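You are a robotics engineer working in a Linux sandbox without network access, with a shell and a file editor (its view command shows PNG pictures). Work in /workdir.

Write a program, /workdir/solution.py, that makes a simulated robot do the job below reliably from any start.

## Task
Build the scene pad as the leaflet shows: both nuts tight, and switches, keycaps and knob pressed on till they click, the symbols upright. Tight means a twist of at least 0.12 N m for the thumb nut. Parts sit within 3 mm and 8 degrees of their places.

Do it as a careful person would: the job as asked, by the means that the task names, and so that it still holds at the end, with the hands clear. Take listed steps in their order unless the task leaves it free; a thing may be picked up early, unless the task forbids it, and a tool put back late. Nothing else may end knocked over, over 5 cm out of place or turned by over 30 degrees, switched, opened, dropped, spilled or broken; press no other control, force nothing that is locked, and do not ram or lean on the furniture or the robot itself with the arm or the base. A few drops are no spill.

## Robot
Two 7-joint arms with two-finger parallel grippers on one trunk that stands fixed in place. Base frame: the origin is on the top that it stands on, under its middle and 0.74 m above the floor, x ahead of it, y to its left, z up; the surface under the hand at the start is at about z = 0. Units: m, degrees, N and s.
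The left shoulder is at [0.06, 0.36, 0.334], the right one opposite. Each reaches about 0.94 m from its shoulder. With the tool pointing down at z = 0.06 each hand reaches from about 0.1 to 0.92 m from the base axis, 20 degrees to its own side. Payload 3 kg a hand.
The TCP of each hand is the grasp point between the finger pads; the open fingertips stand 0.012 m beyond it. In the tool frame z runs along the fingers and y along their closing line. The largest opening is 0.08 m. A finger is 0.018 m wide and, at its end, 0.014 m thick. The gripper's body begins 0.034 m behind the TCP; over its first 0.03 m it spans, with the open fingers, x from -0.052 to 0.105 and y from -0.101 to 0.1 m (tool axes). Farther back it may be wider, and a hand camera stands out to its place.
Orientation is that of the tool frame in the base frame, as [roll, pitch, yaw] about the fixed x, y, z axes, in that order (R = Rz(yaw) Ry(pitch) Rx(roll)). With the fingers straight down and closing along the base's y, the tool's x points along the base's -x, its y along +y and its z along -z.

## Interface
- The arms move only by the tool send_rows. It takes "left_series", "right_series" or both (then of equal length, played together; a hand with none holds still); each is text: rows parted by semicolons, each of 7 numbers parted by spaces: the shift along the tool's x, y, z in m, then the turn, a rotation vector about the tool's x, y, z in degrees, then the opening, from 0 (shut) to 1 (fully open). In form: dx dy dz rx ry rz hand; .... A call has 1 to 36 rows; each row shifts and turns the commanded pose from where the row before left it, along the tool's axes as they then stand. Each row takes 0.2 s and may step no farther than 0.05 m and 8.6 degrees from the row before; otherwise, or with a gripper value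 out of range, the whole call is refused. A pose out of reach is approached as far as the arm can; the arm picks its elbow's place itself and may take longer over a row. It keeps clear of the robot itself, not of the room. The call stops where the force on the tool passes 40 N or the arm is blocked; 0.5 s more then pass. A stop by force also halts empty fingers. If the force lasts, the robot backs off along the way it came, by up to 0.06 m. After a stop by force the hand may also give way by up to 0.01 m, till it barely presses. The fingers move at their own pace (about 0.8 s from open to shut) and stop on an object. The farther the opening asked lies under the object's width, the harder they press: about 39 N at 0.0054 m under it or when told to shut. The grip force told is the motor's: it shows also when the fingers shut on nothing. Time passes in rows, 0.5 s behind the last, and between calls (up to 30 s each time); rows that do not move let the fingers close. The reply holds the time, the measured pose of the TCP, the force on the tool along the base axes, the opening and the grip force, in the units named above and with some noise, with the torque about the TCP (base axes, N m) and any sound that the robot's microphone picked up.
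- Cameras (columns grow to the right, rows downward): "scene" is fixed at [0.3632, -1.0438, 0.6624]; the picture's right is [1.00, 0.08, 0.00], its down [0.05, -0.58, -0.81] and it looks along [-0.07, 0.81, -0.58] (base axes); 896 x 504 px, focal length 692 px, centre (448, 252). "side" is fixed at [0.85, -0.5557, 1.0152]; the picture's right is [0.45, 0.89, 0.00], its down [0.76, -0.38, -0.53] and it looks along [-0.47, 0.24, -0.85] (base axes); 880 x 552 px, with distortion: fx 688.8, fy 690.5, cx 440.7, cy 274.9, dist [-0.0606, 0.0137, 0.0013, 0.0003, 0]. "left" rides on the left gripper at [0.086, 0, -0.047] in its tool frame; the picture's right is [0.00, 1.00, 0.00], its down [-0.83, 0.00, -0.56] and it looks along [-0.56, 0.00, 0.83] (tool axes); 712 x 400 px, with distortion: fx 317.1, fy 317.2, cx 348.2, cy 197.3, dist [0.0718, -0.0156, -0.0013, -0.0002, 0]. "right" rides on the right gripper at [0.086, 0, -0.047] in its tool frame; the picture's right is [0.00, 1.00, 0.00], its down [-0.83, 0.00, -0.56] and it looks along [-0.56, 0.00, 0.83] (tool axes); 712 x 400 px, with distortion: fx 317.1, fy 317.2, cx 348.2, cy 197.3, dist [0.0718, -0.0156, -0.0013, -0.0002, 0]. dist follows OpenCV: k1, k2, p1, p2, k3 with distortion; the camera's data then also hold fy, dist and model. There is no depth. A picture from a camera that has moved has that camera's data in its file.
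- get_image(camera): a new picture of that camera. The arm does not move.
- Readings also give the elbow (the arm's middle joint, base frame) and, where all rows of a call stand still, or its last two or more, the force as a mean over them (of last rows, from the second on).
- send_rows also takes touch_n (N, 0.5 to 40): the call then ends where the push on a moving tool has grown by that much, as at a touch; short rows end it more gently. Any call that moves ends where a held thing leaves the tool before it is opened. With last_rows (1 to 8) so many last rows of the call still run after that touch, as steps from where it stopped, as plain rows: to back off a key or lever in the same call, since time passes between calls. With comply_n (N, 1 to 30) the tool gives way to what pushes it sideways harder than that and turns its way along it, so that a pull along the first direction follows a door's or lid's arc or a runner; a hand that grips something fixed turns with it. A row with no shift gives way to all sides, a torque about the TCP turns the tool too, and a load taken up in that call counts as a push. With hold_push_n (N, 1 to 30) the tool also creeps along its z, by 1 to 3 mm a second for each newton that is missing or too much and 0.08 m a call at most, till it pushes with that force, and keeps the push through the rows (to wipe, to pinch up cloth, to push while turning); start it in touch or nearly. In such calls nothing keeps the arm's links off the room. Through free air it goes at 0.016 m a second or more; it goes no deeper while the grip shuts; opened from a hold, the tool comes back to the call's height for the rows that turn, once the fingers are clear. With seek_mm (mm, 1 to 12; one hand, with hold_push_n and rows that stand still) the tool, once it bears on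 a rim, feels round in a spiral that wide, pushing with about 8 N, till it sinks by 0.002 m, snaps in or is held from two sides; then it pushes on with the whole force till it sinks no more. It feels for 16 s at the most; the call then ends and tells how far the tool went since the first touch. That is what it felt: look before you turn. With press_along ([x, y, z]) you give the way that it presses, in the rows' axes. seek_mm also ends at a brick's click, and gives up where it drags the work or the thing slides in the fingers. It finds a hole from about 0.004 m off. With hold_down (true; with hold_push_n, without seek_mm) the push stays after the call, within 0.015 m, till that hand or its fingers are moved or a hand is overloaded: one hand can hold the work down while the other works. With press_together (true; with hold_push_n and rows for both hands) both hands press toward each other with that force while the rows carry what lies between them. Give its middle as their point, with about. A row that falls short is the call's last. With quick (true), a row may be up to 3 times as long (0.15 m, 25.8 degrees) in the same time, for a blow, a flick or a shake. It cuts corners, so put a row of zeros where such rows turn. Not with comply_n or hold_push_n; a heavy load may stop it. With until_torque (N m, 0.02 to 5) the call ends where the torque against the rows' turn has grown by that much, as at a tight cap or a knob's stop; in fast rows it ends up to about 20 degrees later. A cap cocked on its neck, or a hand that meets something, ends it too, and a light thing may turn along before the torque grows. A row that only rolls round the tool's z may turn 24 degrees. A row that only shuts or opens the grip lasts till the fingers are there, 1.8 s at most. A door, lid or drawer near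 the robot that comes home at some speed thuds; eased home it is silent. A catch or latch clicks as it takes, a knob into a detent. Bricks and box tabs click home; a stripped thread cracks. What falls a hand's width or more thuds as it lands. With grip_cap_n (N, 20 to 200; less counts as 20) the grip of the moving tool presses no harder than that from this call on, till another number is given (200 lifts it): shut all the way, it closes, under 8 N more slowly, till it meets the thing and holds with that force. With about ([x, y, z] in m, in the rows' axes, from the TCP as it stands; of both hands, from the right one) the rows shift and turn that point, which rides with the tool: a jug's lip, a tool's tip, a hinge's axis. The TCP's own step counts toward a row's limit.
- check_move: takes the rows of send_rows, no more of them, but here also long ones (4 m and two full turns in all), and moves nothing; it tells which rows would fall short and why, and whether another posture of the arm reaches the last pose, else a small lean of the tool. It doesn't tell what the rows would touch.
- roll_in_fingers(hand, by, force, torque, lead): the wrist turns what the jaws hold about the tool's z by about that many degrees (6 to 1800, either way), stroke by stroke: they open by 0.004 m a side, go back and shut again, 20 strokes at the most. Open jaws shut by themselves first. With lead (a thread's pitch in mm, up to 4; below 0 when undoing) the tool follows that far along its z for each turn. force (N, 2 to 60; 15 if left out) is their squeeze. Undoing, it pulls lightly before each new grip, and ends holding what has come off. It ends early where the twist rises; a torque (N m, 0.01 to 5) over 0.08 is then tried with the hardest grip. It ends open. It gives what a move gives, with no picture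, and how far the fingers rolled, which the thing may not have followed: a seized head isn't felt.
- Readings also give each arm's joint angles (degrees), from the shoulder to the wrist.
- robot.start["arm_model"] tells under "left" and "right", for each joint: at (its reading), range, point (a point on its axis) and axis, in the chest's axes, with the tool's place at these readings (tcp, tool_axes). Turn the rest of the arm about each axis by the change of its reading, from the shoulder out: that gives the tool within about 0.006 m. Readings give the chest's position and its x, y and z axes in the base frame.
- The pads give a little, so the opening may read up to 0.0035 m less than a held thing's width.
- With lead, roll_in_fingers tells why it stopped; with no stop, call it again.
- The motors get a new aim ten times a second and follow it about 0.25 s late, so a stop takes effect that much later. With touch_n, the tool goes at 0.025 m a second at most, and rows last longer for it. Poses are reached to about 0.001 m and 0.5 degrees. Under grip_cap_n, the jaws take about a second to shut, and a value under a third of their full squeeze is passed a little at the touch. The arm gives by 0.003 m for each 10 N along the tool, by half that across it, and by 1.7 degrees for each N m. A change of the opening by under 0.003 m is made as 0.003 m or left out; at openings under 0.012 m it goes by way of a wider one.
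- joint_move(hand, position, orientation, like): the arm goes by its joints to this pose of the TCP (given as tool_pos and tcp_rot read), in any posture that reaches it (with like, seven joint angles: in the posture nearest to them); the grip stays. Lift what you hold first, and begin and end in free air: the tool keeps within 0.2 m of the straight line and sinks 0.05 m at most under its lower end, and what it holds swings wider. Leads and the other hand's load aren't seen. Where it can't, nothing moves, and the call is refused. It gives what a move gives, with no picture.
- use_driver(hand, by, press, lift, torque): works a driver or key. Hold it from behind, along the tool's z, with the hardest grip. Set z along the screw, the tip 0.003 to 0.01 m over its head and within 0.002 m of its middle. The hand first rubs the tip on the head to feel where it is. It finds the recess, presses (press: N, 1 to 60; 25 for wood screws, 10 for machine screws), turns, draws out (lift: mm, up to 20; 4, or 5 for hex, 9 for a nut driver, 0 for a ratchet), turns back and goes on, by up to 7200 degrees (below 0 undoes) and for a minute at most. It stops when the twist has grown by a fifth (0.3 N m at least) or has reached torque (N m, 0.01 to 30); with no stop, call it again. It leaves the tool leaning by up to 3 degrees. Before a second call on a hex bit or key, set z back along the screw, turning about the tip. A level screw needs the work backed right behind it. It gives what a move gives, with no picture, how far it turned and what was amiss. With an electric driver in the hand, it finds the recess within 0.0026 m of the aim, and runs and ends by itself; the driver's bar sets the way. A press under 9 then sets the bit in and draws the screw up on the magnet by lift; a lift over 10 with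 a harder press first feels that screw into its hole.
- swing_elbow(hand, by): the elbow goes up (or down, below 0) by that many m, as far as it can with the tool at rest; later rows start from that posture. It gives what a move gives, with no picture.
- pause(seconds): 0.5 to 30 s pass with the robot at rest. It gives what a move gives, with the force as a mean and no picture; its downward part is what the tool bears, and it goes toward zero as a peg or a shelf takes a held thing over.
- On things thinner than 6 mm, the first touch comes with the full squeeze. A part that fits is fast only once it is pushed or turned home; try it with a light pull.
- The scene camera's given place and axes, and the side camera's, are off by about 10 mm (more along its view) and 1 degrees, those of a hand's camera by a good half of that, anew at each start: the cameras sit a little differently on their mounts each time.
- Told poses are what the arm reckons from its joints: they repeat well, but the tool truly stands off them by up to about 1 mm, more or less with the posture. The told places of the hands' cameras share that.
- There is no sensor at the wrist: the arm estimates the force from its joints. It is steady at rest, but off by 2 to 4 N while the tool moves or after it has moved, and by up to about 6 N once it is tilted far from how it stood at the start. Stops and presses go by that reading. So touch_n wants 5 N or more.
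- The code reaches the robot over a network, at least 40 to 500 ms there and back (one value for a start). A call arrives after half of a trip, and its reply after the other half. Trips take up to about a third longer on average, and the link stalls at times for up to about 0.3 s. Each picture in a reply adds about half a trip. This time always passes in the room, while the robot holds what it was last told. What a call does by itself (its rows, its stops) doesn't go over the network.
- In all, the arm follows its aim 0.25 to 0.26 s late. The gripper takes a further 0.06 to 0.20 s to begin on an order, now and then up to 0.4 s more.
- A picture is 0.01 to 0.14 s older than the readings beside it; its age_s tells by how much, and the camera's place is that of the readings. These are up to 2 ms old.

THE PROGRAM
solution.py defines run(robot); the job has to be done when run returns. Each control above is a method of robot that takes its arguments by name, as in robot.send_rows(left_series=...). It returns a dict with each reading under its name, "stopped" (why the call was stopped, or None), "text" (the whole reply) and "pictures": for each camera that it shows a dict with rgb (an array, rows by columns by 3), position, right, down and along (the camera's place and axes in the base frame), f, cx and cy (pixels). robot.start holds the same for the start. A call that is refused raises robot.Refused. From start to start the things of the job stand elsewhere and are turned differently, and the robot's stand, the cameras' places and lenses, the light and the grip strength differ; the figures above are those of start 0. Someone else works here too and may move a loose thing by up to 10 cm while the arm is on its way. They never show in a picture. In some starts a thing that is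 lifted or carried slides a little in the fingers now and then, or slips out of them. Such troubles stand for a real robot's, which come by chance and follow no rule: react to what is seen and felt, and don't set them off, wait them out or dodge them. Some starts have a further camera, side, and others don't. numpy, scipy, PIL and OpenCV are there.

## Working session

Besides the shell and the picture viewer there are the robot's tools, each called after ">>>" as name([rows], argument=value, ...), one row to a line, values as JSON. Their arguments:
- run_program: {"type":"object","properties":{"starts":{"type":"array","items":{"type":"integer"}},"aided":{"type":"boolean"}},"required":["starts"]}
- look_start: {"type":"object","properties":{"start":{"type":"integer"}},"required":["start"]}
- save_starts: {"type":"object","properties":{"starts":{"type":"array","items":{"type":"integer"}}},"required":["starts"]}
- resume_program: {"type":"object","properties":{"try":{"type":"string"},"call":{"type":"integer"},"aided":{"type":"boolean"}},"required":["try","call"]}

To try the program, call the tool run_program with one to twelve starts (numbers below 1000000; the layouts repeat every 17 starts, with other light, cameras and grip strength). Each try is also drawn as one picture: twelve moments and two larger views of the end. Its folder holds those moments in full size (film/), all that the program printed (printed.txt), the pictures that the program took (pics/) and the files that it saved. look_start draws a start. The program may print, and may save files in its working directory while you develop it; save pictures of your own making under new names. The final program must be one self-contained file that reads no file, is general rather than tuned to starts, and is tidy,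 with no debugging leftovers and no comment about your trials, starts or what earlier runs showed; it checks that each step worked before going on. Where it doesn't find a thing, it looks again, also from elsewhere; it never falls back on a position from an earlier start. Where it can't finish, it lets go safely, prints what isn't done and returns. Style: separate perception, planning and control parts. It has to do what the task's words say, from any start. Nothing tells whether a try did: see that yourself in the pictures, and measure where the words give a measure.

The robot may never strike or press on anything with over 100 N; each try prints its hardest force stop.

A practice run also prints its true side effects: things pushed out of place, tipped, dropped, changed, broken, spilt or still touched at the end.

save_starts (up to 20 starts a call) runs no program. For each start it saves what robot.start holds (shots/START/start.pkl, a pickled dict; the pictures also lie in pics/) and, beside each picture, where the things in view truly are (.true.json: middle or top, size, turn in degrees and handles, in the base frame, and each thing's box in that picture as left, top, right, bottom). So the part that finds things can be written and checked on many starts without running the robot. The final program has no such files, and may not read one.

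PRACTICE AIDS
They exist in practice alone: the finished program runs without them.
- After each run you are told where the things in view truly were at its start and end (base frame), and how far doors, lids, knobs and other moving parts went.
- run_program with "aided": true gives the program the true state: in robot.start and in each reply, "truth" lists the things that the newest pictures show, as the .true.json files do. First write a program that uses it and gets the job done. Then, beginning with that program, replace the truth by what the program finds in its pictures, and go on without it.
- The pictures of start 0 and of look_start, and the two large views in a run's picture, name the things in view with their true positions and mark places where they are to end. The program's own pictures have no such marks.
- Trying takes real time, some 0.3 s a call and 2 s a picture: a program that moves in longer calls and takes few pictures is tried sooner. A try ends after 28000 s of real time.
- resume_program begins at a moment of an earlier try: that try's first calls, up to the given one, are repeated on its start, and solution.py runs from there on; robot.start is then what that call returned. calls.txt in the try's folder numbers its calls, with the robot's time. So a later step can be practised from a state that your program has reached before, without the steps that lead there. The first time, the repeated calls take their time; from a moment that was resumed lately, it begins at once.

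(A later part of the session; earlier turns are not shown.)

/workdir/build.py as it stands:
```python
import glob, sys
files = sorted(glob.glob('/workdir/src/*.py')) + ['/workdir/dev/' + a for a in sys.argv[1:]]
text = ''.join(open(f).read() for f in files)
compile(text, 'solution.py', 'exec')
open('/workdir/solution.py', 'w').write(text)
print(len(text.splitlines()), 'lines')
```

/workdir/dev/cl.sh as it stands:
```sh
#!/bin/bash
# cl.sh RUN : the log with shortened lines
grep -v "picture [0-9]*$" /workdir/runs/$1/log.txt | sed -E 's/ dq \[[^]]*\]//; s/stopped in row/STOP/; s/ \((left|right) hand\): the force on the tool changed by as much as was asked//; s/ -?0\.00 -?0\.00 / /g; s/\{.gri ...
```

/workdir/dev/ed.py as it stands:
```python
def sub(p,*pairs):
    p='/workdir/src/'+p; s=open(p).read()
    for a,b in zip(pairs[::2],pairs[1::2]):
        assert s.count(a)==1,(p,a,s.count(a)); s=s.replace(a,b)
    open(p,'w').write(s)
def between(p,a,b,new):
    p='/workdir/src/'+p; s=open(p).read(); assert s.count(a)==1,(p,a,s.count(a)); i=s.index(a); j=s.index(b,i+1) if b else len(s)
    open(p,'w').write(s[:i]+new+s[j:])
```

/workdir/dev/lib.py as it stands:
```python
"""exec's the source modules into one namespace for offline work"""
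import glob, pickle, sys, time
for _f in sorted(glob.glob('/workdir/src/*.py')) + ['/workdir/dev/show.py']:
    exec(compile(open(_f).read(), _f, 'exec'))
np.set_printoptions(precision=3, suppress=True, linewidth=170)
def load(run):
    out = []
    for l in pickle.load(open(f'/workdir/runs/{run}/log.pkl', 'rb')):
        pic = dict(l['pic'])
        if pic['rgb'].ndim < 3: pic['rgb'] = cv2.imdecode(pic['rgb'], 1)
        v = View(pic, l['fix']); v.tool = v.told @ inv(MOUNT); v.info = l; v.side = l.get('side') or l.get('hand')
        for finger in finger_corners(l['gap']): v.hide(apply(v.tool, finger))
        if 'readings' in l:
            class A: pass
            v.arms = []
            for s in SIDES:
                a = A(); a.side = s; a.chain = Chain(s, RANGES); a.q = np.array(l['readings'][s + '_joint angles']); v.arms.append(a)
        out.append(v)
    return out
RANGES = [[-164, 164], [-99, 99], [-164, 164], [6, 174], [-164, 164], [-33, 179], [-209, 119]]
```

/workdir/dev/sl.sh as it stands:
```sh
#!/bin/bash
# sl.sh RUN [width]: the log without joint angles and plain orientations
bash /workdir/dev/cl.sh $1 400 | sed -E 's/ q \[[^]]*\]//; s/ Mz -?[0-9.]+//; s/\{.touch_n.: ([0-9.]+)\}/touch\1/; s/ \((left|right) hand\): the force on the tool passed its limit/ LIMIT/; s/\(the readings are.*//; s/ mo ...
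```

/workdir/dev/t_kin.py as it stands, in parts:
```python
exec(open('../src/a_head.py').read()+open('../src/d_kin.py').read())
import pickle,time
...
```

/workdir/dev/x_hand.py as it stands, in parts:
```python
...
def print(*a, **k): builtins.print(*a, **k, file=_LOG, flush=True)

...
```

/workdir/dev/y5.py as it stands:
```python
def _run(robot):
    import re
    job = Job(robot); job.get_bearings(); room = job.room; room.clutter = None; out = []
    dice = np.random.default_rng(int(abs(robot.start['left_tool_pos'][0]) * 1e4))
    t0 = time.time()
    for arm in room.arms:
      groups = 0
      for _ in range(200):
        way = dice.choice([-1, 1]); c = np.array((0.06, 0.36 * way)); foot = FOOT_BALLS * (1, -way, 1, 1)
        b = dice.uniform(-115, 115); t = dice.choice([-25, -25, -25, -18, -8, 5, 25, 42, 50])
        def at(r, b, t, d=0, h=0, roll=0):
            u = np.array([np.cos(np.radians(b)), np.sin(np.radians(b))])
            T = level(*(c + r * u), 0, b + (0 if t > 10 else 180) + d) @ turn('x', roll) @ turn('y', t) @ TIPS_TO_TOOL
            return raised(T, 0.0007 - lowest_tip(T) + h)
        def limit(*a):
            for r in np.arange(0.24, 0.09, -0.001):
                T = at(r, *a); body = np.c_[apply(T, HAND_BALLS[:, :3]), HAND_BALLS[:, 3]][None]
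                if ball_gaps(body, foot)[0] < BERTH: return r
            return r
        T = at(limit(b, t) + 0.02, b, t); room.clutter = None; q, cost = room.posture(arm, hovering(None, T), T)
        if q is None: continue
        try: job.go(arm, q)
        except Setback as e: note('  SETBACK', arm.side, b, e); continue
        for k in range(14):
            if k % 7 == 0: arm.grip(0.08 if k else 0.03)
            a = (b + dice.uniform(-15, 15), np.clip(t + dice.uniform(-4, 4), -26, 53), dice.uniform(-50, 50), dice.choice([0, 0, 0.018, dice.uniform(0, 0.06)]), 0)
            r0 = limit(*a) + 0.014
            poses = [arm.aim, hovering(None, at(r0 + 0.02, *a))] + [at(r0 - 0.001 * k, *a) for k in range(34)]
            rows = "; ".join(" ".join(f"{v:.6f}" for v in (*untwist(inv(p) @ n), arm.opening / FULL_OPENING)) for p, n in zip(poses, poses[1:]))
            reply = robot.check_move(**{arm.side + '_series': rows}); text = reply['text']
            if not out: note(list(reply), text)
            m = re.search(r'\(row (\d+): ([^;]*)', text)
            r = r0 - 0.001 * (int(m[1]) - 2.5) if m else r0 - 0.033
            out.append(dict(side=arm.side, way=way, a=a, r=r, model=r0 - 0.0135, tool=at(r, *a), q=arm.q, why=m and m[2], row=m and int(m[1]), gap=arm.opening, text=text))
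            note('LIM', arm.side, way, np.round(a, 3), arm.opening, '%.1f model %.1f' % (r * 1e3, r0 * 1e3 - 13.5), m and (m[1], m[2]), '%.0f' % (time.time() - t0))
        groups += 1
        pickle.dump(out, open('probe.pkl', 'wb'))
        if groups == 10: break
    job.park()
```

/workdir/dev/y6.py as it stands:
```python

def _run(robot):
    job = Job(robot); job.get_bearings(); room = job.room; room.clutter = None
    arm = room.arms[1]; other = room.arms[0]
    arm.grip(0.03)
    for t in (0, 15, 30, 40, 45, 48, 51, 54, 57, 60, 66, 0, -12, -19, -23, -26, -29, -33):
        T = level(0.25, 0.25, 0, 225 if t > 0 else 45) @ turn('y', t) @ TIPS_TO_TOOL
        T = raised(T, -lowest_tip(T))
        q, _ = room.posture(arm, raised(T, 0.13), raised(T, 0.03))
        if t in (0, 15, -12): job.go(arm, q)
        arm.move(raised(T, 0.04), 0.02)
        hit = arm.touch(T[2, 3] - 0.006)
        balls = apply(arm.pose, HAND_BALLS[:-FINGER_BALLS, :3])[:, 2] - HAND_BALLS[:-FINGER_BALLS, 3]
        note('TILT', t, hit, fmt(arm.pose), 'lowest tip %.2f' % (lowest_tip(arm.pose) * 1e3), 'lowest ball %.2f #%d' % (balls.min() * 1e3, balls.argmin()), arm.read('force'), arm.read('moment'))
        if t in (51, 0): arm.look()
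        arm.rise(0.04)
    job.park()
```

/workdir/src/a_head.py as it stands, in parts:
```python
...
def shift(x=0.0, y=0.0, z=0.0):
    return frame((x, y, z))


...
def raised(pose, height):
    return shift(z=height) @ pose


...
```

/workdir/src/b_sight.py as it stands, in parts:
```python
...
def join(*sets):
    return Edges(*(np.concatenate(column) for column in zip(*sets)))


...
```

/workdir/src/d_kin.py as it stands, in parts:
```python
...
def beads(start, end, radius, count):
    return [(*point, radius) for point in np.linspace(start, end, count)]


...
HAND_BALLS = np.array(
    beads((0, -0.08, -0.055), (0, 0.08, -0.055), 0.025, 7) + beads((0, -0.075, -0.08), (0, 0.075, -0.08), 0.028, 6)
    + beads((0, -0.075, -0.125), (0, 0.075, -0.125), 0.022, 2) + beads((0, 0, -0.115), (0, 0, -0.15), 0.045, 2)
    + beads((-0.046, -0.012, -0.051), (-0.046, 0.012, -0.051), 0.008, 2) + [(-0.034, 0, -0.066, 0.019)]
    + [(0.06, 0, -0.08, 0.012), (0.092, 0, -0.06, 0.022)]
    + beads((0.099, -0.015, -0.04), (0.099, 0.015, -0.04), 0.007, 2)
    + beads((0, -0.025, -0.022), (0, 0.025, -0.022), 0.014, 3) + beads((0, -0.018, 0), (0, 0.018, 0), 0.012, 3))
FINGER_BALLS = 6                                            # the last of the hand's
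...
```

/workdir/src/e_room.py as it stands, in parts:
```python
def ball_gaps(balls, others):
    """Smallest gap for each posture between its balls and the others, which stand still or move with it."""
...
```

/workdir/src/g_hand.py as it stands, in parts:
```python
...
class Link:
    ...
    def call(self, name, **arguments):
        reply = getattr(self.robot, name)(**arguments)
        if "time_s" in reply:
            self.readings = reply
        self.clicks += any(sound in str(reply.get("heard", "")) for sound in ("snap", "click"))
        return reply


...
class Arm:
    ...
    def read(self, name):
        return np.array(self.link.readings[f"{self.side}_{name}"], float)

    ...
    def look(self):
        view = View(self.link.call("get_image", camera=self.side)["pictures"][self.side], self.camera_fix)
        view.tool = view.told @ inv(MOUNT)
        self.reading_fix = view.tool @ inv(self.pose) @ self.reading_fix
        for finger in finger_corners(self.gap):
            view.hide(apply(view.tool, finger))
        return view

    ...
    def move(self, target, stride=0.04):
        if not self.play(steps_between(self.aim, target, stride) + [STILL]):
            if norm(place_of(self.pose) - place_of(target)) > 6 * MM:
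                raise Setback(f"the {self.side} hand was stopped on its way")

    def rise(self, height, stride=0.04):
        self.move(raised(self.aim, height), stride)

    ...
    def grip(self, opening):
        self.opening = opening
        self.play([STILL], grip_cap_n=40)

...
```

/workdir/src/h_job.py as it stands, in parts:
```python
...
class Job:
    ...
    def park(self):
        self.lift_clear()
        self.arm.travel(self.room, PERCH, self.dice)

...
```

```bash
cd /workdir; python - <<'E'
s=open('/workdir/dev/y6.py').read()
s=s.replace("(0, 15, 30, 40, 45, 48, 51, 54, 57, 60, 66, 0, -12, -19, -23, -26, -29, -33)","(-12, -33, -35, -37, -39, -42, -46, -52, -60)")
s=s.replace("if t in (51, 0): arm.look()","if t in (-33, -39): job.link.call('get_image', camera='scene'); arm.look()")
s=s.replace("arm.move(raised(T, 0.04), 0.02)","arm.move(raised(T, 0.04 + 0.02 * (t < -44)), 0.02)").replace("arm.rise(0.04)","arm.rise(0.05)")
s=s.replace("    job.park()","    arm.rise(0.05); job.park()")
open('/workdir/dev/y6.py','w').write(s)
E
python build.py show.py x_log.py y6.py
```

```text
2126 lines
```

>>> run_program(starts=[0])

```text
start 0: the program ran to its end; ended at 123 s after 49 calls; force stops 0; side effects: none; picture: runs/036_start0/film.png
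truly, at the start (base frame, m): scene pad board middle [0.399, -0.084, 0.012], turned -39.0 degrees; switch plate middle [0.204, 0.007, 0.015], turned -23.0 degrees; thumb nut middle [0.428, -0.256, 0.006], turned 136.0 degrees; thumb nut middle [0.505, -0.188, 0.006], turned 92.0 degrees; key switch middle [0.317, -0.329, 0.008], turned -54.0 degrees; key switch middle [0.395, -0.42, 0.008], turned 49.0 degrees; key switch middle [0.464, -0.313, 0.008], turned 138.0 degrees; key switch middle [0.433, -0.211, 0.008], turned -68.0 degrees; key switch middle [0.258, -0.416, 0.008], turned 111.0 degrees; key switch middle [0.223, -0.282, 0.008], turned 42.0 degrees; record keycap middle [0.217, -0.465, 0.005], turned -7.0 degrees; play keycap middle [0.55, -0.365, 0.005], turned 21.0 degrees; pause keycap middle [0.492, -0.407, 0.005], turned -6.0 degrees; stop keycap middle [0.399, -0.285, 0.005], turned 77.0 degrees; plus keycap middle [0.347, -0.402, 0.005], turned 143.0 degrees; minus keycap middle [0.555, -0.211, 0.005], turned 10.0 degrees
truly, at the end (base frame, m): scene pad board middle [0.399, -0.084, 0.012], turned -39.0 degrees; switch plate middle [0.204, 0.007, 0.015], turned -23.0 degrees; thumb nut middle [0.428, -0.256, 0.006], turned 136.0 degrees; thumb nut middle [0.505, -0.188, 0.006], turned 92.0 degrees; key switch middle [0.317, -0.329, 0.008], turned -54.0 degrees; key switch middle [0.395, -0.42, 0.008], turned 49.0 degrees; key switch middle [0.464, -0.313, 0.008], turned 138.0 degrees; key switch middle [0.433, -0.211, 0.008], turned -68.0 degrees; key switch middle [0.258, -0.416, 0.008], turned 111.0 degrees; key switch middle [0.223, -0.282, 0.008], turned 42.0 degrees; record keycap middle [0.217, -0.465, 0.005], turned -7.0 degrees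; play keycap middle [0.55, -0.365, 0.005], turned 21.0 degrees; pause keycap middle [0.492, -0.407, 0.005], turned -6.0 degrees; stop keycap middle [0.399, -0.285, 0.005], turned 77.0 degrees; plus keycap middle [0.347, -0.402, 0.005], turned 143.0 degrees; minus keycap middle [0.555, -0.211, 0.005], turned 10.0 degrees
Traceback (most recent call last):
  File "solution.py", line 2098, in run
    try: _run(robot)
         ~~~~^^^^^^^
  File "solution.py", line 2120, in _run
    arm.move(raised(T, 0.04 + 0.02 * (t < -44)), 0.02)
    ~~~~~~~~^^^^^^^^^^^^^^^^^^^^^^^^^^^^^^^^^^^^^^^^^^
  File "solution.py", line 1419, in move
    raise Setback(f"the {self.side} hand was stopped on its way")
<run_path>.Setback: the right hand was stopped on its way
```

```bash
cd /workdir; grep -E "TILT|SETB|Error|other" runs/036_start0/log.txt; cat runs/036_start0/printed.txt; ls runs/036_start0/pics
```

```text
TILT -12 True [248.97 249.57 15.55 | -179.94 12.15 -135.03] lowest tip 1.53 lowest ball 26.80 #23 [-1.   0.2  0. ] [0.21 0.01 0.17]
TILT -33 True [246.97 247.57 16.65 | 179.84 32.75 -134.99] lowest tip 1.35 lowest ball -10.31 #22 [ 1.1 -1.4 -0.6] [0.51 0.21 0.28]
TILT -35 True [246.25 244.88 16.11 | 179.91 34.92 -134.91] lowest tip 0.79 lowest ball -14.78 #22 [ 0.8 -1.2 -0.8] [0.47 0.12 0.23]
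TILT -37 True [245.05 243.88 18.60 | -180.00 36.82 -134.91] lowest tip 3.28 lowest ball -15.70 #23 [ 1.3 -0.1 -0.5] [0.31 0.07 0.08]
TILT -39 True [245.95 243.97 21.60 | 179.80 38.52 -135.02] lowest tip 6.30 lowest ball -15.79 #22 [ 1.4 -0.8 -1.3] [0.39 0.13 0.12]
TILT -42 True [244.93 243.60 27.22 | 179.77 41.34 -135.29] lowest tip 11.97 lowest ball -15.19 #22 [ 0.9 -0.6  0.1] [0.31 0.08 0.11]
TILT -46 True [243.42 242.68 34.82 | 179.96 45.74 -134.80] lowest tip 19.72 lowest ball -15.18 #22 [ 1.8 -0.3 -1.6] [0.36 0.1  0.13]
TILT -52 True [243.56 241.47 137.62 | -179.96 52.04 -134.82] lowest tip 122.89 lowest ball 77.15 #23 [ 1.7 -2.5 -2.6] [0.55 0.13 0.15]
Traceback (most recent call last):
  File "solution.py", line 2098, in run
    try: _run(robot)
         ~~~~^^^^^^^
  File "solution.py", line 2120, in _run
    arm.move(raised(T, 0.04 + 0.02 * (t < -44)), 0.02)
    ~~~~~~~~^^^^^^^^^^^^^^^^^^^^^^^^^^^^^^^^^^^^^^^^^^
  File "solution.py", line 1419, in move
    raise Setback(f"the {self.side} hand was stopped on its way")
<run_path>.Setback: the right hand was stopped on its way

000_left.json
000_left.png
000_right.json
000_right.png
000_scene.json
000_scene.png
000_side.json
000_side.png
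006_left.json
006_left.png
007_right.json
007_right.png
025_scene.json
025_scene.png
026_right.json
026_right.png
042_scene.json
042_scene.png
043_right.json
043_right.png
```

```bash
cd /workdir; cat > tmp/e.py <<'E'
exec(open('/workdir/dev/ed.py').read())
sub('d_kin.py','''    + [(0.06, 0, -0.08, 0.012), (0.092, 0, -0.06, 0.022)]
    + beads((0.099, -0.015, -0.04), (0.099, 0.015, -0.04), 0.007, 2)
''','''    + beads((0.094, -0.009, -0.062), (0.094, 0.009, -0.062), 0.012, 2) + [(0.06, 0, -0.08, 0.012), (0.09, 0, -0.072, 0.015)]
''')
E
python tmp/e.py; python - <<'E'
s=open('/workdir/dev/y5.py').read()
s=s.replace("t = dice.choice([-25, -25, -25, -18, -8, 5, 25, 42, 50])","t = dice.choice([-33, -33, -28, 43, 50, 55, 55])")
s=s.replace("np.clip(t + dice.uniform(-4, 4), -26, 53), dice.uniform(-50, 50), dice.choice([0, 0, 0.018, dice.uniform(0, 0.06)]), 0)","np.clip(t + dice.uniform(-2, 2), -35, 57), d0 + dice.uniform(-10, 10), dice.choice([0.001, 0.018]) + (0.003 if t > 52 else 0), 0)")
s=s.replace("b + dice.uniform(-15, 15)","b + dice.uniform(-8, 8)")
s=s.replace("T = at(limit(b, t) + 0.02, b, t);","d0 = dice.uniform(-45, 45); T = at(limit(b, t, d0, 0.008) + 0.008, b, t, d0, 0.008);")
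s=s.replace("for k in range(14):\n            if k % 7 == 0: arm.grip(0.08 if k else 0.03)","for k in range(5):\n            if k == 0 and groups == 0: arm.grip(0.03)")
s=s.replace("groups == 10","groups == 22").replace("limit(*a) + 0.014","limit(*a) + 0.012").replace("model=r0 - 0.0135","model=r0 - 0.0115").replace("r0 * 1e3 - 13.5","r0 * 1e3 - 11.5")
s=s.replace("at(r0 + 0.02, *a)","at(r0, *a)")
open('/workdir/dev/y5.py','w').write(s)
E
python build.py show.py x_log.py y5.py
```

```text
2148 lines
```

>>> run_program(starts=[6,10,8,11])

```text
start 6: the program ran to its end; ended at 315 s after 357 calls; force stops 0; side effects: none; picture: runs/037_start6/film.png
truly, at the start (base frame, m): scene pad board middle [0.13, -0.166, 0.012], turned -98.0 degrees; switch plate middle [0.322, 0.006, 0.015], turned -92.0 degrees; thumb nut middle [0.347, -0.54, 0.006], turned -35.0 degrees; thumb nut middle [0.403, 0.05, 0.006], turned -98.0 degrees; key switch middle [0.094, -0.468, 0.008], turned 42.0 degrees; key switch middle [0.376, -0.432, 0.008], turned -113.0 degrees; key switch middle [0.306, -0.518, 0.008], turned -14.0 degrees; key switch middle [0.203, -0.414, 0.008], turned -42.0 degrees; key switch middle [0.402, -0.535, 0.008], turned -12.0 degrees; key switch middle [0.456, -0.507, 0.008], turned 111.0 degrees; record keycap middle [0.24, -0.543, 0.005], turned -154.0 degrees; play keycap middle [0.158, -0.588, 0.005], turned -101.0 degrees; pause keycap middle [0.331, -0.408, 0.005], turned 27.0 degrees; stop keycap middle [0.205, -0.148, 0.005], turned -59.0 degrees; plus keycap middle [0.186, -0.295, 0.005], turned 105.0 degrees; minus keycap middle [0.272, -0.418, 0.005], turned 103.0 degrees
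truly, at the end (base frame, m): scene pad board middle [0.13, -0.166, 0.012], turned -98.0 degrees; switch plate middle [0.322, 0.006, 0.015], turned -92.0 degrees; thumb nut middle [0.347, -0.54, 0.006], turned -35.0 degrees; thumb nut middle [0.403, 0.05, 0.006], turned -98.0 degrees; key switch middle [0.094, -0.468, 0.008], turned 42.0 degrees; key switch middle [0.376, -0.432, 0.008], turned -113.0 degrees; key switch middle [0.306, -0.518, 0.008], turned -14.0 degrees; key switch middle [0.203, -0.414, 0.008], turned -42.0 degrees; key switch middle [0.402, -0.535, 0.008], turned -12.0 degrees; key switch middle [0.456, -0.507, 0.008], turned 111.0 degrees; record keycap middle [0.24, -0.543, 0.005], turned -154.0 degrees; play keycap middle [0.158, -0.588, 0.005], turned -101.0 degrees; pause keycap middle [0.331, -0.408, 0.005], turned 27.0 degrees; stop keycap middle [0.205, -0.148, 0.005], turned -59.0 degrees; plus keycap middle [0.186, -0.295, 0.005], turned 105.0 degrees; minus keycap middle [0.272, -0.418, 0.005], turned 103.0 degrees

start 10: the program ran to its end; ended at 377 s after 381 calls; force stops 0; side effects: none; picture: runs/037_start10/film.png
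truly, at the start (base frame, m): scene pad board middle [0.194, 0.253, 0.016], turned 168.0 degrees; switch plate middle [0.323, 0.208, 0.015], turned -116.0 degrees; thumb nut middle [0.332, 0.069, 0.006], turned 174.0 degrees; thumb nut middle [0.027, -0.161, 0.006], turned -148.0 degrees; key switch middle [0.071, -0.169, 0.008], turned 129.0 degrees; key switch middle [0.131, -0.271, 0.008], turned -152.0 degrees; key switch middle [0.348, -0.305, 0.008], turned 162.0 degrees; key switch middle [0.048, 0.073, 0.008], turned -149.0 degrees; key switch middle [0.362, -0.37, 0.008], turned 118.0 degrees; key switch middle [0.4, 0.072, 0.008], turned -132.0 degrees; record keycap middle [0.211, -0.198, 0.005], turned -107.0 degrees; play keycap middle [0.117, 0.054, 0.005], turned 167.0 degrees; pause keycap middle [0.238, -0.371, 0.005], turned 57.0 degrees; stop keycap middle [0.131, -0.022, 0.005], turned 87.0 degrees; plus keycap middle [0.179, -0.148, 0.005], turned 171.0 degrees; minus keycap middle [0.169, -0.216, 0.005], turned 39.0 degrees
truly, at the end (base frame, m): scene pad board middle [0.194, 0.253, 0.016], turned 168.0 degrees; switch plate middle [0.323, 0.208, 0.015], turned -116.0 degrees; thumb nut middle [0.332, 0.069, 0.006], turned 174.0 degrees; thumb nut middle [0.027, -0.161, 0.006], turned -148.0 degrees; key switch middle [0.071, -0.169, 0.008], turned 129.0 degrees; key switch middle [0.131, -0.271, 0.008], turned -152.0 degrees; key switch middle [0.348, -0.305, 0.008], turned 162.0 degrees; key switch middle [0.048, 0.073, 0.008], turned -149.0 degrees; key switch middle [0.362, -0.37, 0.008], turned 118.0 degrees; key switch middle [0.4, 0.072, 0.008], turned -132.0 degrees; record keycap middle [0.211, -0.198, 0.005], turned -107.0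 degrees; play keycap middle [0.117, 0.054, 0.005], turned 167.0 degrees; pause keycap middle [0.238, -0.371, 0.005], turned 57.0 degrees; stop keycap middle [0.131, -0.022, 0.005], turned 87.0 degrees; plus keycap middle [0.179, -0.148, 0.005], turned 171.0 degrees; minus keycap middle [0.169, -0.216, 0.005], turned 39.0 degrees

start 8: the program ran to its end; ended at 397 s after 363 calls; force stops 0; side effects: none; picture: runs/037_start8/film.png
truly, at the start (base frame, m): scene pad board middle [0.202, 0.273, 0.012], turned -151.0 degrees; switch plate middle [0.5, 0.325, 0.015], turned -102.0 degrees; thumb nut middle [0.284, 0.318, 0.006], turned 59.0 degrees; thumb nut middle [0.178, 0.069, 0.006], turned -123.0 degrees; key switch middle [0.117, 0.013, 0.008], turned -58.0 degrees; key switch middle [0.12, 0.063, 0.008], turned 178.0 degrees; key switch middle [0.256, -0.072, 0.008], turned 169.0 degrees; key switch middle [0.357, 0.104, 0.008], turned 116.0 degrees; key switch middle [0.228, 0.03, 0.008], turned -44.0 degrees; key switch middle [0.072, 0.078, 0.008], turned 100.0 degrees; record keycap middle [0.44, 0.168, 0.005], turned 4.0 degrees; play keycap middle [-0.031, 0.104, 0.005], turned -67.0 degrees; pause keycap middle [0.129, -0.065, 0.005], turned -140.0 degrees; stop keycap middle [0.286, 0.041, 0.005], turned 87.0 degrees; plus keycap middle [0.469, 0.126, 0.005], turned -127.0 degrees; minus keycap middle [0.158, 0.129, 0.005], turned 101.0 degrees
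truly, at the end (base frame, m): scene pad board middle [0.202, 0.273, 0.012], turned -151.0 degrees; switch plate middle [0.5, 0.325, 0.015], turned -102.0 degrees; thumb nut middle [0.284, 0.318, 0.006], turned 59.0 degrees; thumb nut middle [0.178, 0.069, 0.006], turned -123.0 degrees; key switch middle [0.117, 0.013, 0.008], turned -58.0 degrees; key switch middle [0.12, 0.063, 0.008], turned 178.0 degrees; key switch middle [0.256, -0.072, 0.008], turned 169.0 degrees; key switch middle [0.357, 0.104, 0.008], turned 116.0 degrees; key switch middle [0.228, 0.03, 0.008], turned -44.0 degrees; key switch middle [0.072, 0.078, 0.008], turned 100.0 degrees; record keycap middle [0.44, 0.168, 0.005], turned 4.0 degrees; play keycap middle [-0.031, 0.104, 0.005], turned -67.0 degrees; pause keycap middle [0.129, -0.065, 0.005], turned -140.0 degrees; stop keycap middle [0.286, 0.041, 0.005], turned 87.0 degrees; plus keycap middle [0.469, 0.126, 0.005], turned -127.0 degrees; minus keycap middle [0.158, 0.129, 0.005], turned 101.0 degrees

start 11: the program ran to its end; ended at 359 s after 361 calls; force stops 0; side effects: none; picture: runs/037_start11/film.png
truly, at the start (base frame, m): scene pad board middle [0.078, -0.175, 0.012], turned 69.0 degrees; switch plate middle [0.21, 0.054, 0.015], turned -30.0 degrees; thumb nut middle [0.207, -0.124, 0.006], turned 117.0 degrees; thumb nut middle [0.258, -0.46, 0.006], turned 159.0 degrees; key switch middle [0.248, -0.263, 0.008], turned 161.0 degrees; key switch middle [0.373, -0.375, 0.008], turned -39.0 degrees; key switch middle [0.458, -0.472, 0.008], turned -137.0 degrees; key switch middle [0.315, -0.355, 0.008], turned -150.0 degrees; key switch middle [0.276, -0.288, 0.008], turned 10.0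 degrees; key switch middle [0.544, -0.282, 0.008], turned -59.0 degrees; record keycap middle [0.409, -0.477, 0.005], turned 32.0 degrees; play keycap middle [0.391, -0.175, 0.005], turned 51.0 degrees; pause keycap middle [0.491, -0.408, 0.005], turned -59.0 degrees; stop keycap middle [0.496, -0.175, 0.005], turned -124.0 degrees; plus keycap middle [0.481, -0.245, 0.005], turned 82.0 degrees; minus keycap middle [0.188, -0.217, 0.005], turned -180.0 degrees
truly, at the end (base frame, m): scene pad board middle [0.078, -0.175, 0.012], turned 69.0 degrees; switch plate middle [0.21, 0.054, 0.015], turned -30.0 degrees; thumb nut middle [0.207, -0.124, 0.006], turned 117.0 degrees; thumb nut middle [0.258, -0.46, 0.006], turned 159.0 degrees; key switch middle [0.248, -0.263, 0.008], turned 161.0 degrees; key switch middle [0.373, -0.375, 0.008], turned -39.0 degrees; key switch middle [0.458, -0.472, 0.008], turned -137.0 degrees; key switch middle [0.315, -0.355, 0.008], turned -150.0 degrees; key switch middle [0.276, -0.288, 0.008], turned 10.0 degrees; key switch middle [0.544, -0.282, 0.008], turned -59.0 degrees; record keycap middle [0.409, -0.477, 0.005], turned 32.0 degrees; play keycap middle [0.391, -0.175, 0.005], turned 51.0 degrees; pause keycap middle [0.491, -0.408, 0.005], turned -59.0 degrees; stop keycap middle [0.496, -0.175, 0.005], turned -124.0 degrees; plus keycap middle [0.481, -0.245, 0.005], turned 82.0 degrees; minus keycap middle [0.188, -0.217, 0.005], turned -180.0 degrees
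```

```bash
cd /workdir; cat > dev/t_keep3.py <<'E'
exec(open('/workdir/dev/lib.py').read())
from collections import Counter
from scipy.optimize import least_squares
P=[p for f in sorted(glob.glob('/workdir/runs/03[37]_*/probe.pkl')) for p in pickle.load(open(f,'rb')) if p['a'][3]<0.0215]
G=[p for p in P if p['why'] and 'body' in p['why'] and p['row']>3]
print(len(P),Counter((p['why'] and p['why'][:30],p['row'] is not None and p['row']<=3) for p in P))
def own(p): return (p['side']=='left')==(p['way']==1)
def local(p):
    b=np.radians(p['a'][0]); return shift(-0.06+0.003*np.cos(b),-0.36*p['way']+0.003*np.sin(b))@p['tool']
TG=np.array([local(p) for p in G])
def model(x):
    x=x*1e-3
    return np.array(beads((x[0],0,x[1]),(x[0],0,x[2]),x[3],4)+[(x[4],0,x[5],x[6])]+beads((x[7],0,x[8]),(x[9],0,x[10]),x[11],2)
      +beads((x[12],-x[13],0),(x[14],-x[15],0),x[16],6)+beads((x[12],x[13],0),(x[14],x[15],0),x[16],6))
x0=np.array([0,10,85,68, 0,110,60, -50,50,-90,45,66, 0,65,-135,50,20.])
sg=np.array([3,10,15,5, 5,15,8, 10,10,5,5,5, 10,10,5,5,5.])
def gaps(T,foot):
    hand=HAND_BALLS
    M=hand[:,:3]@T[:,:3,:3].transpose(0,2,1)+T[:,None,:3,3]
    return ball_gaps(np.concatenate([M,np.broadcast_to(hand[:,3:],M.shape[:2]+(1,))],2),foot)*1e3
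def res(z): return np.r_[gaps(TG,model(z))-35,2*(z-x0)/sg]
r=least_squares(res,x0,loss='soft_l1',f_scale=0.7,x_scale=sg,max_nfev=60)
print(r.x.round(1))
def table(e):
  for o in (0,1):
    for lo,hi in ((-36,-30),(-30,-21),(-21,-12),(-12,0),(0,10),(10,32),(32,46),(46,52.5),(52.5,60)):
        row=[]
        for b0,b1 in ((0,30),(30,55),(55,75),(75,95),(95,140)):
            m=np.array([own(p)==o and lo<=p['a'][1]<hi and b0<=abs(p['a'][0])<b1 for p in G])
            row.append('%3d: %5.1f %5.1f %5.1f'%(m.sum(),*np.percentile(e[m],[10,50,90])) if m.any() else ' '*22)
        print(o,lo,hi,' | '.join(row))
table(res(r.x)[:len(G)])
for lo,hi in ((-36,-31),(48,52.5),(52.5,55),(55,60)):
    print(lo,hi,[np.round(np.percentile([p['r']*1e3+3 for p in G if lo<=p['a'][1]<hi and d0<=abs(p['a'][2])<d1] or [0],[10,50,90])) for d0,d1 in ((0,15),(15,30),(30,40),(40,60))])
E
python dev/t_keep3.py
```

```text
2267 Counter({("the arm would meet the robot's", False): 1876, (None, False): 191, ("the arm would meet the robot's", True): 104, ('the arm is stretched', True): 22, ('joint 4 at its end (1 is at th', False): 20, ('joint 4, 7 at its end (1 is at', False): 19, ('joint 6, 7 at its end (1 is at', True): 9, ('joint 5 at its end (1 is at th', True): 5, ('joint 4 at its end (1 is at th', True): 4, ('joint 4, 7 at its end (1 is at', True): 4, ('the arm would meet the other a', False): 3, ('joint 3 at its end (1 is at th', True): 3, ('joint 1, 4 at its end (1 is at', True): 2, ('joint 1, 4, 7 at its end (1 is', True): 2, ('joint 2, 7 at its end (1 is at', True): 1, ('joint 7 at its end (1 is at th', False): 1, ('joint 6 at its end (1 is at th', True): 1})
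[   0.1    5.1   88.6   68.8    0.1  134.3   66.5  -54.3   80.6  -69.1   49.    63.6   -3.2   68.5 -134.7   46.4   14.3]
0 -36 -30  42:  -0.6   1.2   3.5 |  26:  -4.6   0.1   1.6 |  21:   0.2   1.3   2.4 |  17:  -0.1   2.3   3.2 |                       
0 -30 -21  89:  -8.1  -0.7   2.0 | 117:  -1.9   0.7   2.3 | 109:  -1.8   0.5   2.6 |  55:  -1.5  -0.1   1.8 |  20:  -3.5  -1.8   0.1
0 -21 -12  15:  -4.4  -0.1   1.0 |   8:  -1.5   0.7   2.0 |  16:  -0.2   0.9   1.4 |  12:  -2.2   0.1   1.4 |   4:  -3.4  -2.7  -1.6
0 -12 0  16:  -5.5  -2.6  -1.5 |  18:  -6.5  -1.4  -0.3 |  19:  -2.0  -0.0   2.3 |   1:  -1.3  -1.3  -1.3 |                       
0 0 10                        |  20:  -5.1  -0.5   9.2 |  33:  -1.2   1.2   7.4 |                        |                       
0 10 32  33:  -2.8  -0.3   1.9 |  35:  -2.9   0.2   3.7 |   9:  -2.2  -0.3   1.6 |   5:  -1.2   1.4   2.2 |                       
0 32 46  30:  -1.4   0.5   2.4 |  64:  -0.6   1.1   2.8 |  48:  -2.0   0.1   1.6 |  18:  -1.6  -0.7   0.3 |                       
0 46 52.5  14:  -3.7   0.7   1.9 |  32:   0.1   1.6   3.4 |  27:  -3.8   1.4   3.1 |   2:   0.9   1.4   1.8 |                       
0 52.5 60  25:  -1.5   2.5   5.6 |  41:   0.3   3.1   5.8 |   8:  -2.9   1.7  13.2 |   2:  -3.0  -1.3   0.4 |                       
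1 -36 -30                        |   2:  -4.7  -4.4  -4.2 |   9: -11.1  -8.9  -8.0 |   1:  -8.5  -8.5  -8.5 |  10:  -3.1  -0.3   3.1
1 -30 -21                        |                        |                        |                        |                       
1 -21 -12                        |                        |                        |                        |                       
1 -12 0  32:  -5.7  -3.2   0.3 |  38: -10.3  -1.9   2.6 |  54: -12.5   1.1   2.7 |  30: -11.5  -1.1   1.2 |  22:  -8.7  -3.0  -0.5
1 0 10                        |                        |                        |                        |                       
1 10 32  30:  -4.6  -1.4  -0.1 |  12:  -7.3  -5.9   2.2 |  17:  -2.1   1.0   2.4 |  13:  -0.9   0.4   2.1 |   6:  -2.0   0.2   4.7
1 32 46  76:  -5.6  -2.6   0.8 |  55:  -7.6   0.2   2.1 |  29: -13.4  -4.3   2.9 |  33: -13.4  -3.5   1.4 |  11: -13.3  -3.5   0.2
1 46 52.5  73:  -4.1  -0.6   2.7 |  41:  -8.0  -1.8   2.7 |  35:  -9.5   0.8   2.2 |  24:  -2.4   1.6   4.2 |  11:  -6.2  -0.7   1.0
1 52.5 60  62:  -6.4  -0.0   4.7 |  49:  -7.2  -3.3   3.9 |  37:  -8.8  -3.2   4.8 |  10:  -4.7   0.9   2.9 |   3:  -2.7  -0.7   0.1
-36 -31 [array([115., 117., 119.]), array([114., 121., 124.]), array([117., 123., 154.]), array([122., 131., 147.])]
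48 52.5 [array([111., 118., 121.]), array([112., 119., 123.]), array([114., 120., 124.]), array([116., 122., 126.])]
52.5 55 [array([102., 110., 113.]), array([105., 114., 118.]), array([111., 117., 124.]), array([111., 118., 126.])]
55 60 [array([ 99., 107., 112.]), array([104., 109., 116.]), array([107., 112., 119.]), array([110., 117., 134.])]
```

```bash
cd /workdir; for r in 032_start0 032_start4 032_start16; do bash dev/sl.sh $r 200 | grep -B14 "isn't where" | cut -c1-190; echo ....; done; python - <<'E'
import pickle,glob
P=[p for f in sorted(glob.glob('/workdir/runs/037_*/probe.pkl')) for p in pickle.load(open(f,'rb'))]
print([p['text'] for p in P if p['why'] is None][:1])
E
```

```text
< find [555.38 -212.04 -0.17 | -0.01 0.00 9.96] 0.2s
< to_seat (Plan(12 l [-0.00 0.00 13.10 | 180.00 0.00 180.00]) Plan(18 l [0.00 -0.00 13.10 | 180.00 0.00 -0.00]) Plan(26 l [-0.00 0.00 13.10 | 180.00 0.00 180.00]) ..8) 0.1s
> take (minus [555.38 -212.04 -0.17 | -0.01 0.00 9.96] Plan(12 l [-0.00 0.00 13.10 | 180.00 0.00 180.00])) 
 #285 458.7 l joint [555.5 -212.2 85.0] [179.8 -0.2 -170.1] F [-0.2 -0.4 -1.3] gap 24.1 
 #286 459.8 l 1 rows grip [555.5 -211.9 84.8] [179.8 0.3 -170.1] F [-0.2 -0.8 -1.0] gap 29.9 
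 fit <genexpr> cap_edges minus [58] [555.53 -211.65 -0.12 | -0.01 0.00 9.74] 0.99/74 moved [0.22 0.36 -0.12 | -0.01 0.00 -0.22]
 fit <genexpr> cap_edges minus [58] [555.54 -211.65 -0.14 | -0.02 0.00 9.83] 0.99/74 moved [0.28 0.32 -0.14 | -0.02 0.00 -8.13]
 fit <genexpr> cap_edges minus [58] [555.53 -211.64 -0.13 | -0.01 0.00 9.60] 0.99/74 moved [0.16 0.40 -0.13 | -0.01 0.00 7.63]
 fit locate symbol_edges minus [58] [555.32 -211.61 -0.01 | -0.01 -0.00 9.73] 1.00/16 moved [-0.20 0.07 0.10 | -0.01]
 #288 461.7 l 4 rows [555.0 -210.7 30.8] [-179.7 0.2 -170.1] F [-0.5 -1.2 0.4] gap 29.9 
 fit <genexpr> cap_edges minus [59] [550.53 -215.65 0.00 | 17.74] 0.00/72 moved [0.00 | -0.00]
 fit <genexpr> cap_edges minus [59] [551.53 -215.65 0.00 | 9.74] 0.00/72 moved [0.00 | 0.00]
 fit <genexpr> cap_edges minus [59] [551.53 -215.65 0.00 | 1.74] 0.00/72 moved [0.00 | 0.00]
 fit locate symbol_edges minus [59] [550.53 -215.65 0.00 | 17.74] 0.00/16 moved [0.00 | -0.00]
! SETBACK in take the minus isn't where it was
....
< find [367.22 -377.93 0.06 | 10.11] 0.1s
< to_seat (Plan(218 r [-0.00 0.00 16.40 | 180.00 0.00 180.00]) Plan(219 r [-0.00 0.00 16.40 | 180.00 0.00 120.00]) Plan(220 r [-0.00 0.00 16.40 | 180.00 0.00 180.00]) ..24) 0.2s
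< aside (Plan(70 r [-0.00 0.00 13.10 | 180.00 0.00 135.00]) Plan(73 r [-0.00 0.00 13.10 | 180.00 0.00 180.00]) Plan(73 r [-0.00 -0.00 13.10 | -180.00 0.00 -165.00]) ..16) 0.2s
< out_of_corner (Plan(70 r [-0.00 0.00 13.10 | 180.00 0.00 135.00]) Plan(73 r [-0.00 0.00 13.10 | 180.00 0.00 180.00]) Plan(73 r [-0.00 -0.00 13.10 | -180.00 0.00 -165.00]) ..16) 0.6s
> take (knob [367.22 -377.93 0.06 | 10.11] Plan(70 r [-0.00 0.00 13.10 | 180.00 0.00 135.00])) 
 #380 577.8 l joint [494.0 -186.6 401.1] [179.2 -10.5 137.5] F [-0.9 0.0 -0.6] gap 23.9 
 #381 580.5 l joint [205.9 202.9 744.0] [179.8 -22.0 133.2] F [-0.5 -0.1 -1.2] gap 23.9 
 #382 582.9 r joint [480.3 -186.4 388.9] [-177.0 -10.6 -174.0] F [1.1 0.4 0.8] gap 30.1 
 #383 585.4 r joint [366.8 -377.6 85.2] [179.7 0.0 145.2] F [2.2 -0.4 1.6] gap 30.1 
 #384 586.7 r 1 rows grip [367.0 -377.5 85.2] [179.8 0.0 145.2] F [2.2 -0.5 1.6] gap 32.9 
 fit <genexpr> knob_edges [75] [366.56 -377.71 -0.27 | 10.41] 0.20/64 moved [0.38 0.16 -0.27 | 0.30]
 fit <genexpr> knob_edges [75] [366.22 -377.43 -0.16 | 1.95] 0.15/66 moved [0.02 0.50 -0.16 | -0.16]
 fit <genexpr> knob_edges [75] [365.96 -377.45 -0.14 | 17.63] 0.19/64 moved [-0.10 0.54 -0.14 | -0.48]
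 fit locate knob_edges [75] [366.66 -377.81 -0.49 | 10.13] 0.19/64 moved [0.08 -0.12 -0.23 | -0.28]
! SETBACK in take the knob isn't where it was
....
< aside (Plan(8 r [-0.00 0.00 13.10 | 180.00 0.00 135.00]) Plan(12 r [-0.00 -0.00 13.10 | -180.00 0.00 -165.00]) Plan(12 r [-0.00 0.00 13.10 | 180.00 0.00 165.00]) ..16) 0.2s
< out_of_corner (Plan(8 r [-0.00 0.00 13.10 | 180.00 0.00 135.00]) Plan(12 r [-0.00 -0.00 13.10 | -180.00 0.00 -165.00]) Plan(12 r [-0.00 0.00 13.10 | 180.00 0.00 165.00]) ..16) 0.4s
> take (knob [417.37 -532.06 0.40 | -0.00 -0.01 7.57] Plan(8 r [-0.00 0.00 13.10 | 180.00 0.00 135.00])) 
 #315 471.9 r joint [417.0 -531.9 84.9] [-179.9 -0.2 142.2] F [-2.1 0.7 1.4] gap 40.0 
 #316 472.9 r 1 rows grip [417.0 -531.9 84.9] [-179.9 -0.2 142.4] F [-2.1 0.8 1.5] gap 32.0 
 fit <genexpr> knob_edges [64] [416.13 -531.44 0.20 | 0.01 -0.01 15.97] 0.30/64 moved [0.63 -0.57 0.20 | 0.01 -0.01 0.40]
 fit <genexpr> knob_edges [64] [416.20 -531.57 -0.08 | 0.01 -0.00 -0.49] 0.30/64 moved [0.83 -0.51 -0.08 | 0.01 -0.00 -0.06]
 fit <genexpr> knob_edges [64] [416.58 -532.00 -0.06 | 0.01 -0.01 7.05] 0.28/64 moved [0.08 -0.96 -0.06 | 0.01 -0.01 -0.52]
 fit locate knob_edges [64] [416.16 -531.39 0.20 | 0.02 -0.01 16.62] 0.33/64 moved [0.04 0.03 -0.00 | 0.01 -0.00 0.65]
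 #318 474.7 r 4 rows [416.7 -531.2 30.8] [180.0 0.0 150.8] F [-2.6 -0.5 1.5] gap 32.0 
 fit <genexpr> knob_edges [65] [417.75 -533.41 0.12 | 0.00 -0.01 24.14] 0.20/64 moved [0.58 -0.23 0.12 | 0.00 -0.01 0.17]
 fit <genexpr> knob_edges [65] [417.20 -533.50 -0.13 | 8.33] 0.16/64 moved [0.06 -0.07 -0.13 | 0.36]
 fit <genexpr> knob_edges [65] [417.03 -532.93 0.54 | -0.01 -0.01 15.92] 0.14/66 moved [0.04 0.52 0.54 | -0.01 -0.01 -0.06]
 fit locate knob_edges [65] [418.06 -533.43 0.11 | 0.01 -0.01 24.18] 0.23/64 moved [0.28 -0.14 -0.01 | 0.01 -0.01 0.04]
! SETBACK in take the knob isn't where it was
--
< aside (Plan(7 r [-0.00 0.00 13.10 | 180.00 0.00 135.00]) Plan(9 r [-0.00 0.00 13.10 | 180.00 0.00 150.00]) Plan(11 r [-0.00 0.00 13.10 | 180.00 0.00 150.00]) ..16) 0.2s
< out_of_corner (Plan(7 r [-0.00 0.00 13.10 | 180.00 0.00 135.00]) Plan(9 r [-0.00 0.00 13.10 | 180.00 0.00 150.00]) Plan(11 r [-0.00 0.00 13.10 | 180.00 0.00 150.00]) ..16) 0.4s
> take (knob [417.13 -532.32 0.22 | -0.01 -0.01 20.26] Plan(9 r [-0.00 0.00 13.10 | 180.00 0.00 150.00])) 
 #331 497.8 r joint [416.4 -532.9 85.3] [-180.0 0.2 170.0] F [-3.1 -0.2 1.5] gap 32.0 
 #332 498.7 r 1 rows grip [416.5 -532.7 85.3] [180.0 0.1 170.2] F [-3.2 0.0 1.3] gap 32.0 
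 fit <genexpr> knob_edges [68] [416.91 -531.98 0.45 | -0.00 -0.01 11.30] 0.44/64 moved [0.63 -0.81 0.45 | -0.00 -0.01 -0.97]
 fit <genexpr> knob_edges [68] [417.04 -532.18 0.26 | -0.01 -0.01 28.05] 0.44/64 moved [0.39 -1.19 0.26 | -0.01 -0.01 -0.21]
 fit <genexpr> knob_edges [68] [417.06 -532.38 0.47 | 18.32] 0.48/66 moved [0.51 -1.31 0.47 | -1.94]
 fit locate knob_edges [68] [416.91 -532.35 0.73 | -0.00 -0.01 17.65] 0.50/66 moved [-0.14 0.08 0.26 | -0.67]
 #334 500.4 r 4 rows [417.9 -531.4 31.9] [-180.0 0.2 168.4] F [-1.3 -0.6 1.5] gap 32.0 
 fit <genexpr> knob_edges [69] [416.65 -531.65 0.13 | 8.90] 0.22/64 moved [-0.45 -0.19 0.13 | -1.42]
 fit <genexpr> knob_edges [69] [416.78 -531.42 -0.10 | 27.02] 0.20/64 moved [0.63 -0.36 -0.10 | 0.70]
 fit <genexpr> knob_edges [69] [416.17 -531.59 0.69 | 19.86] 0.24/66 moved [-0.91 0.08 0.69 | 1.54]
 fit locate knob_edges [69] [415.86 -531.50 0.92 | 20.22] 0.24/66 moved [-0.26 0.19 0.23 | 0.35]
! SETBACK in take the knob isn't where it was
....
['every row is in reach']
```

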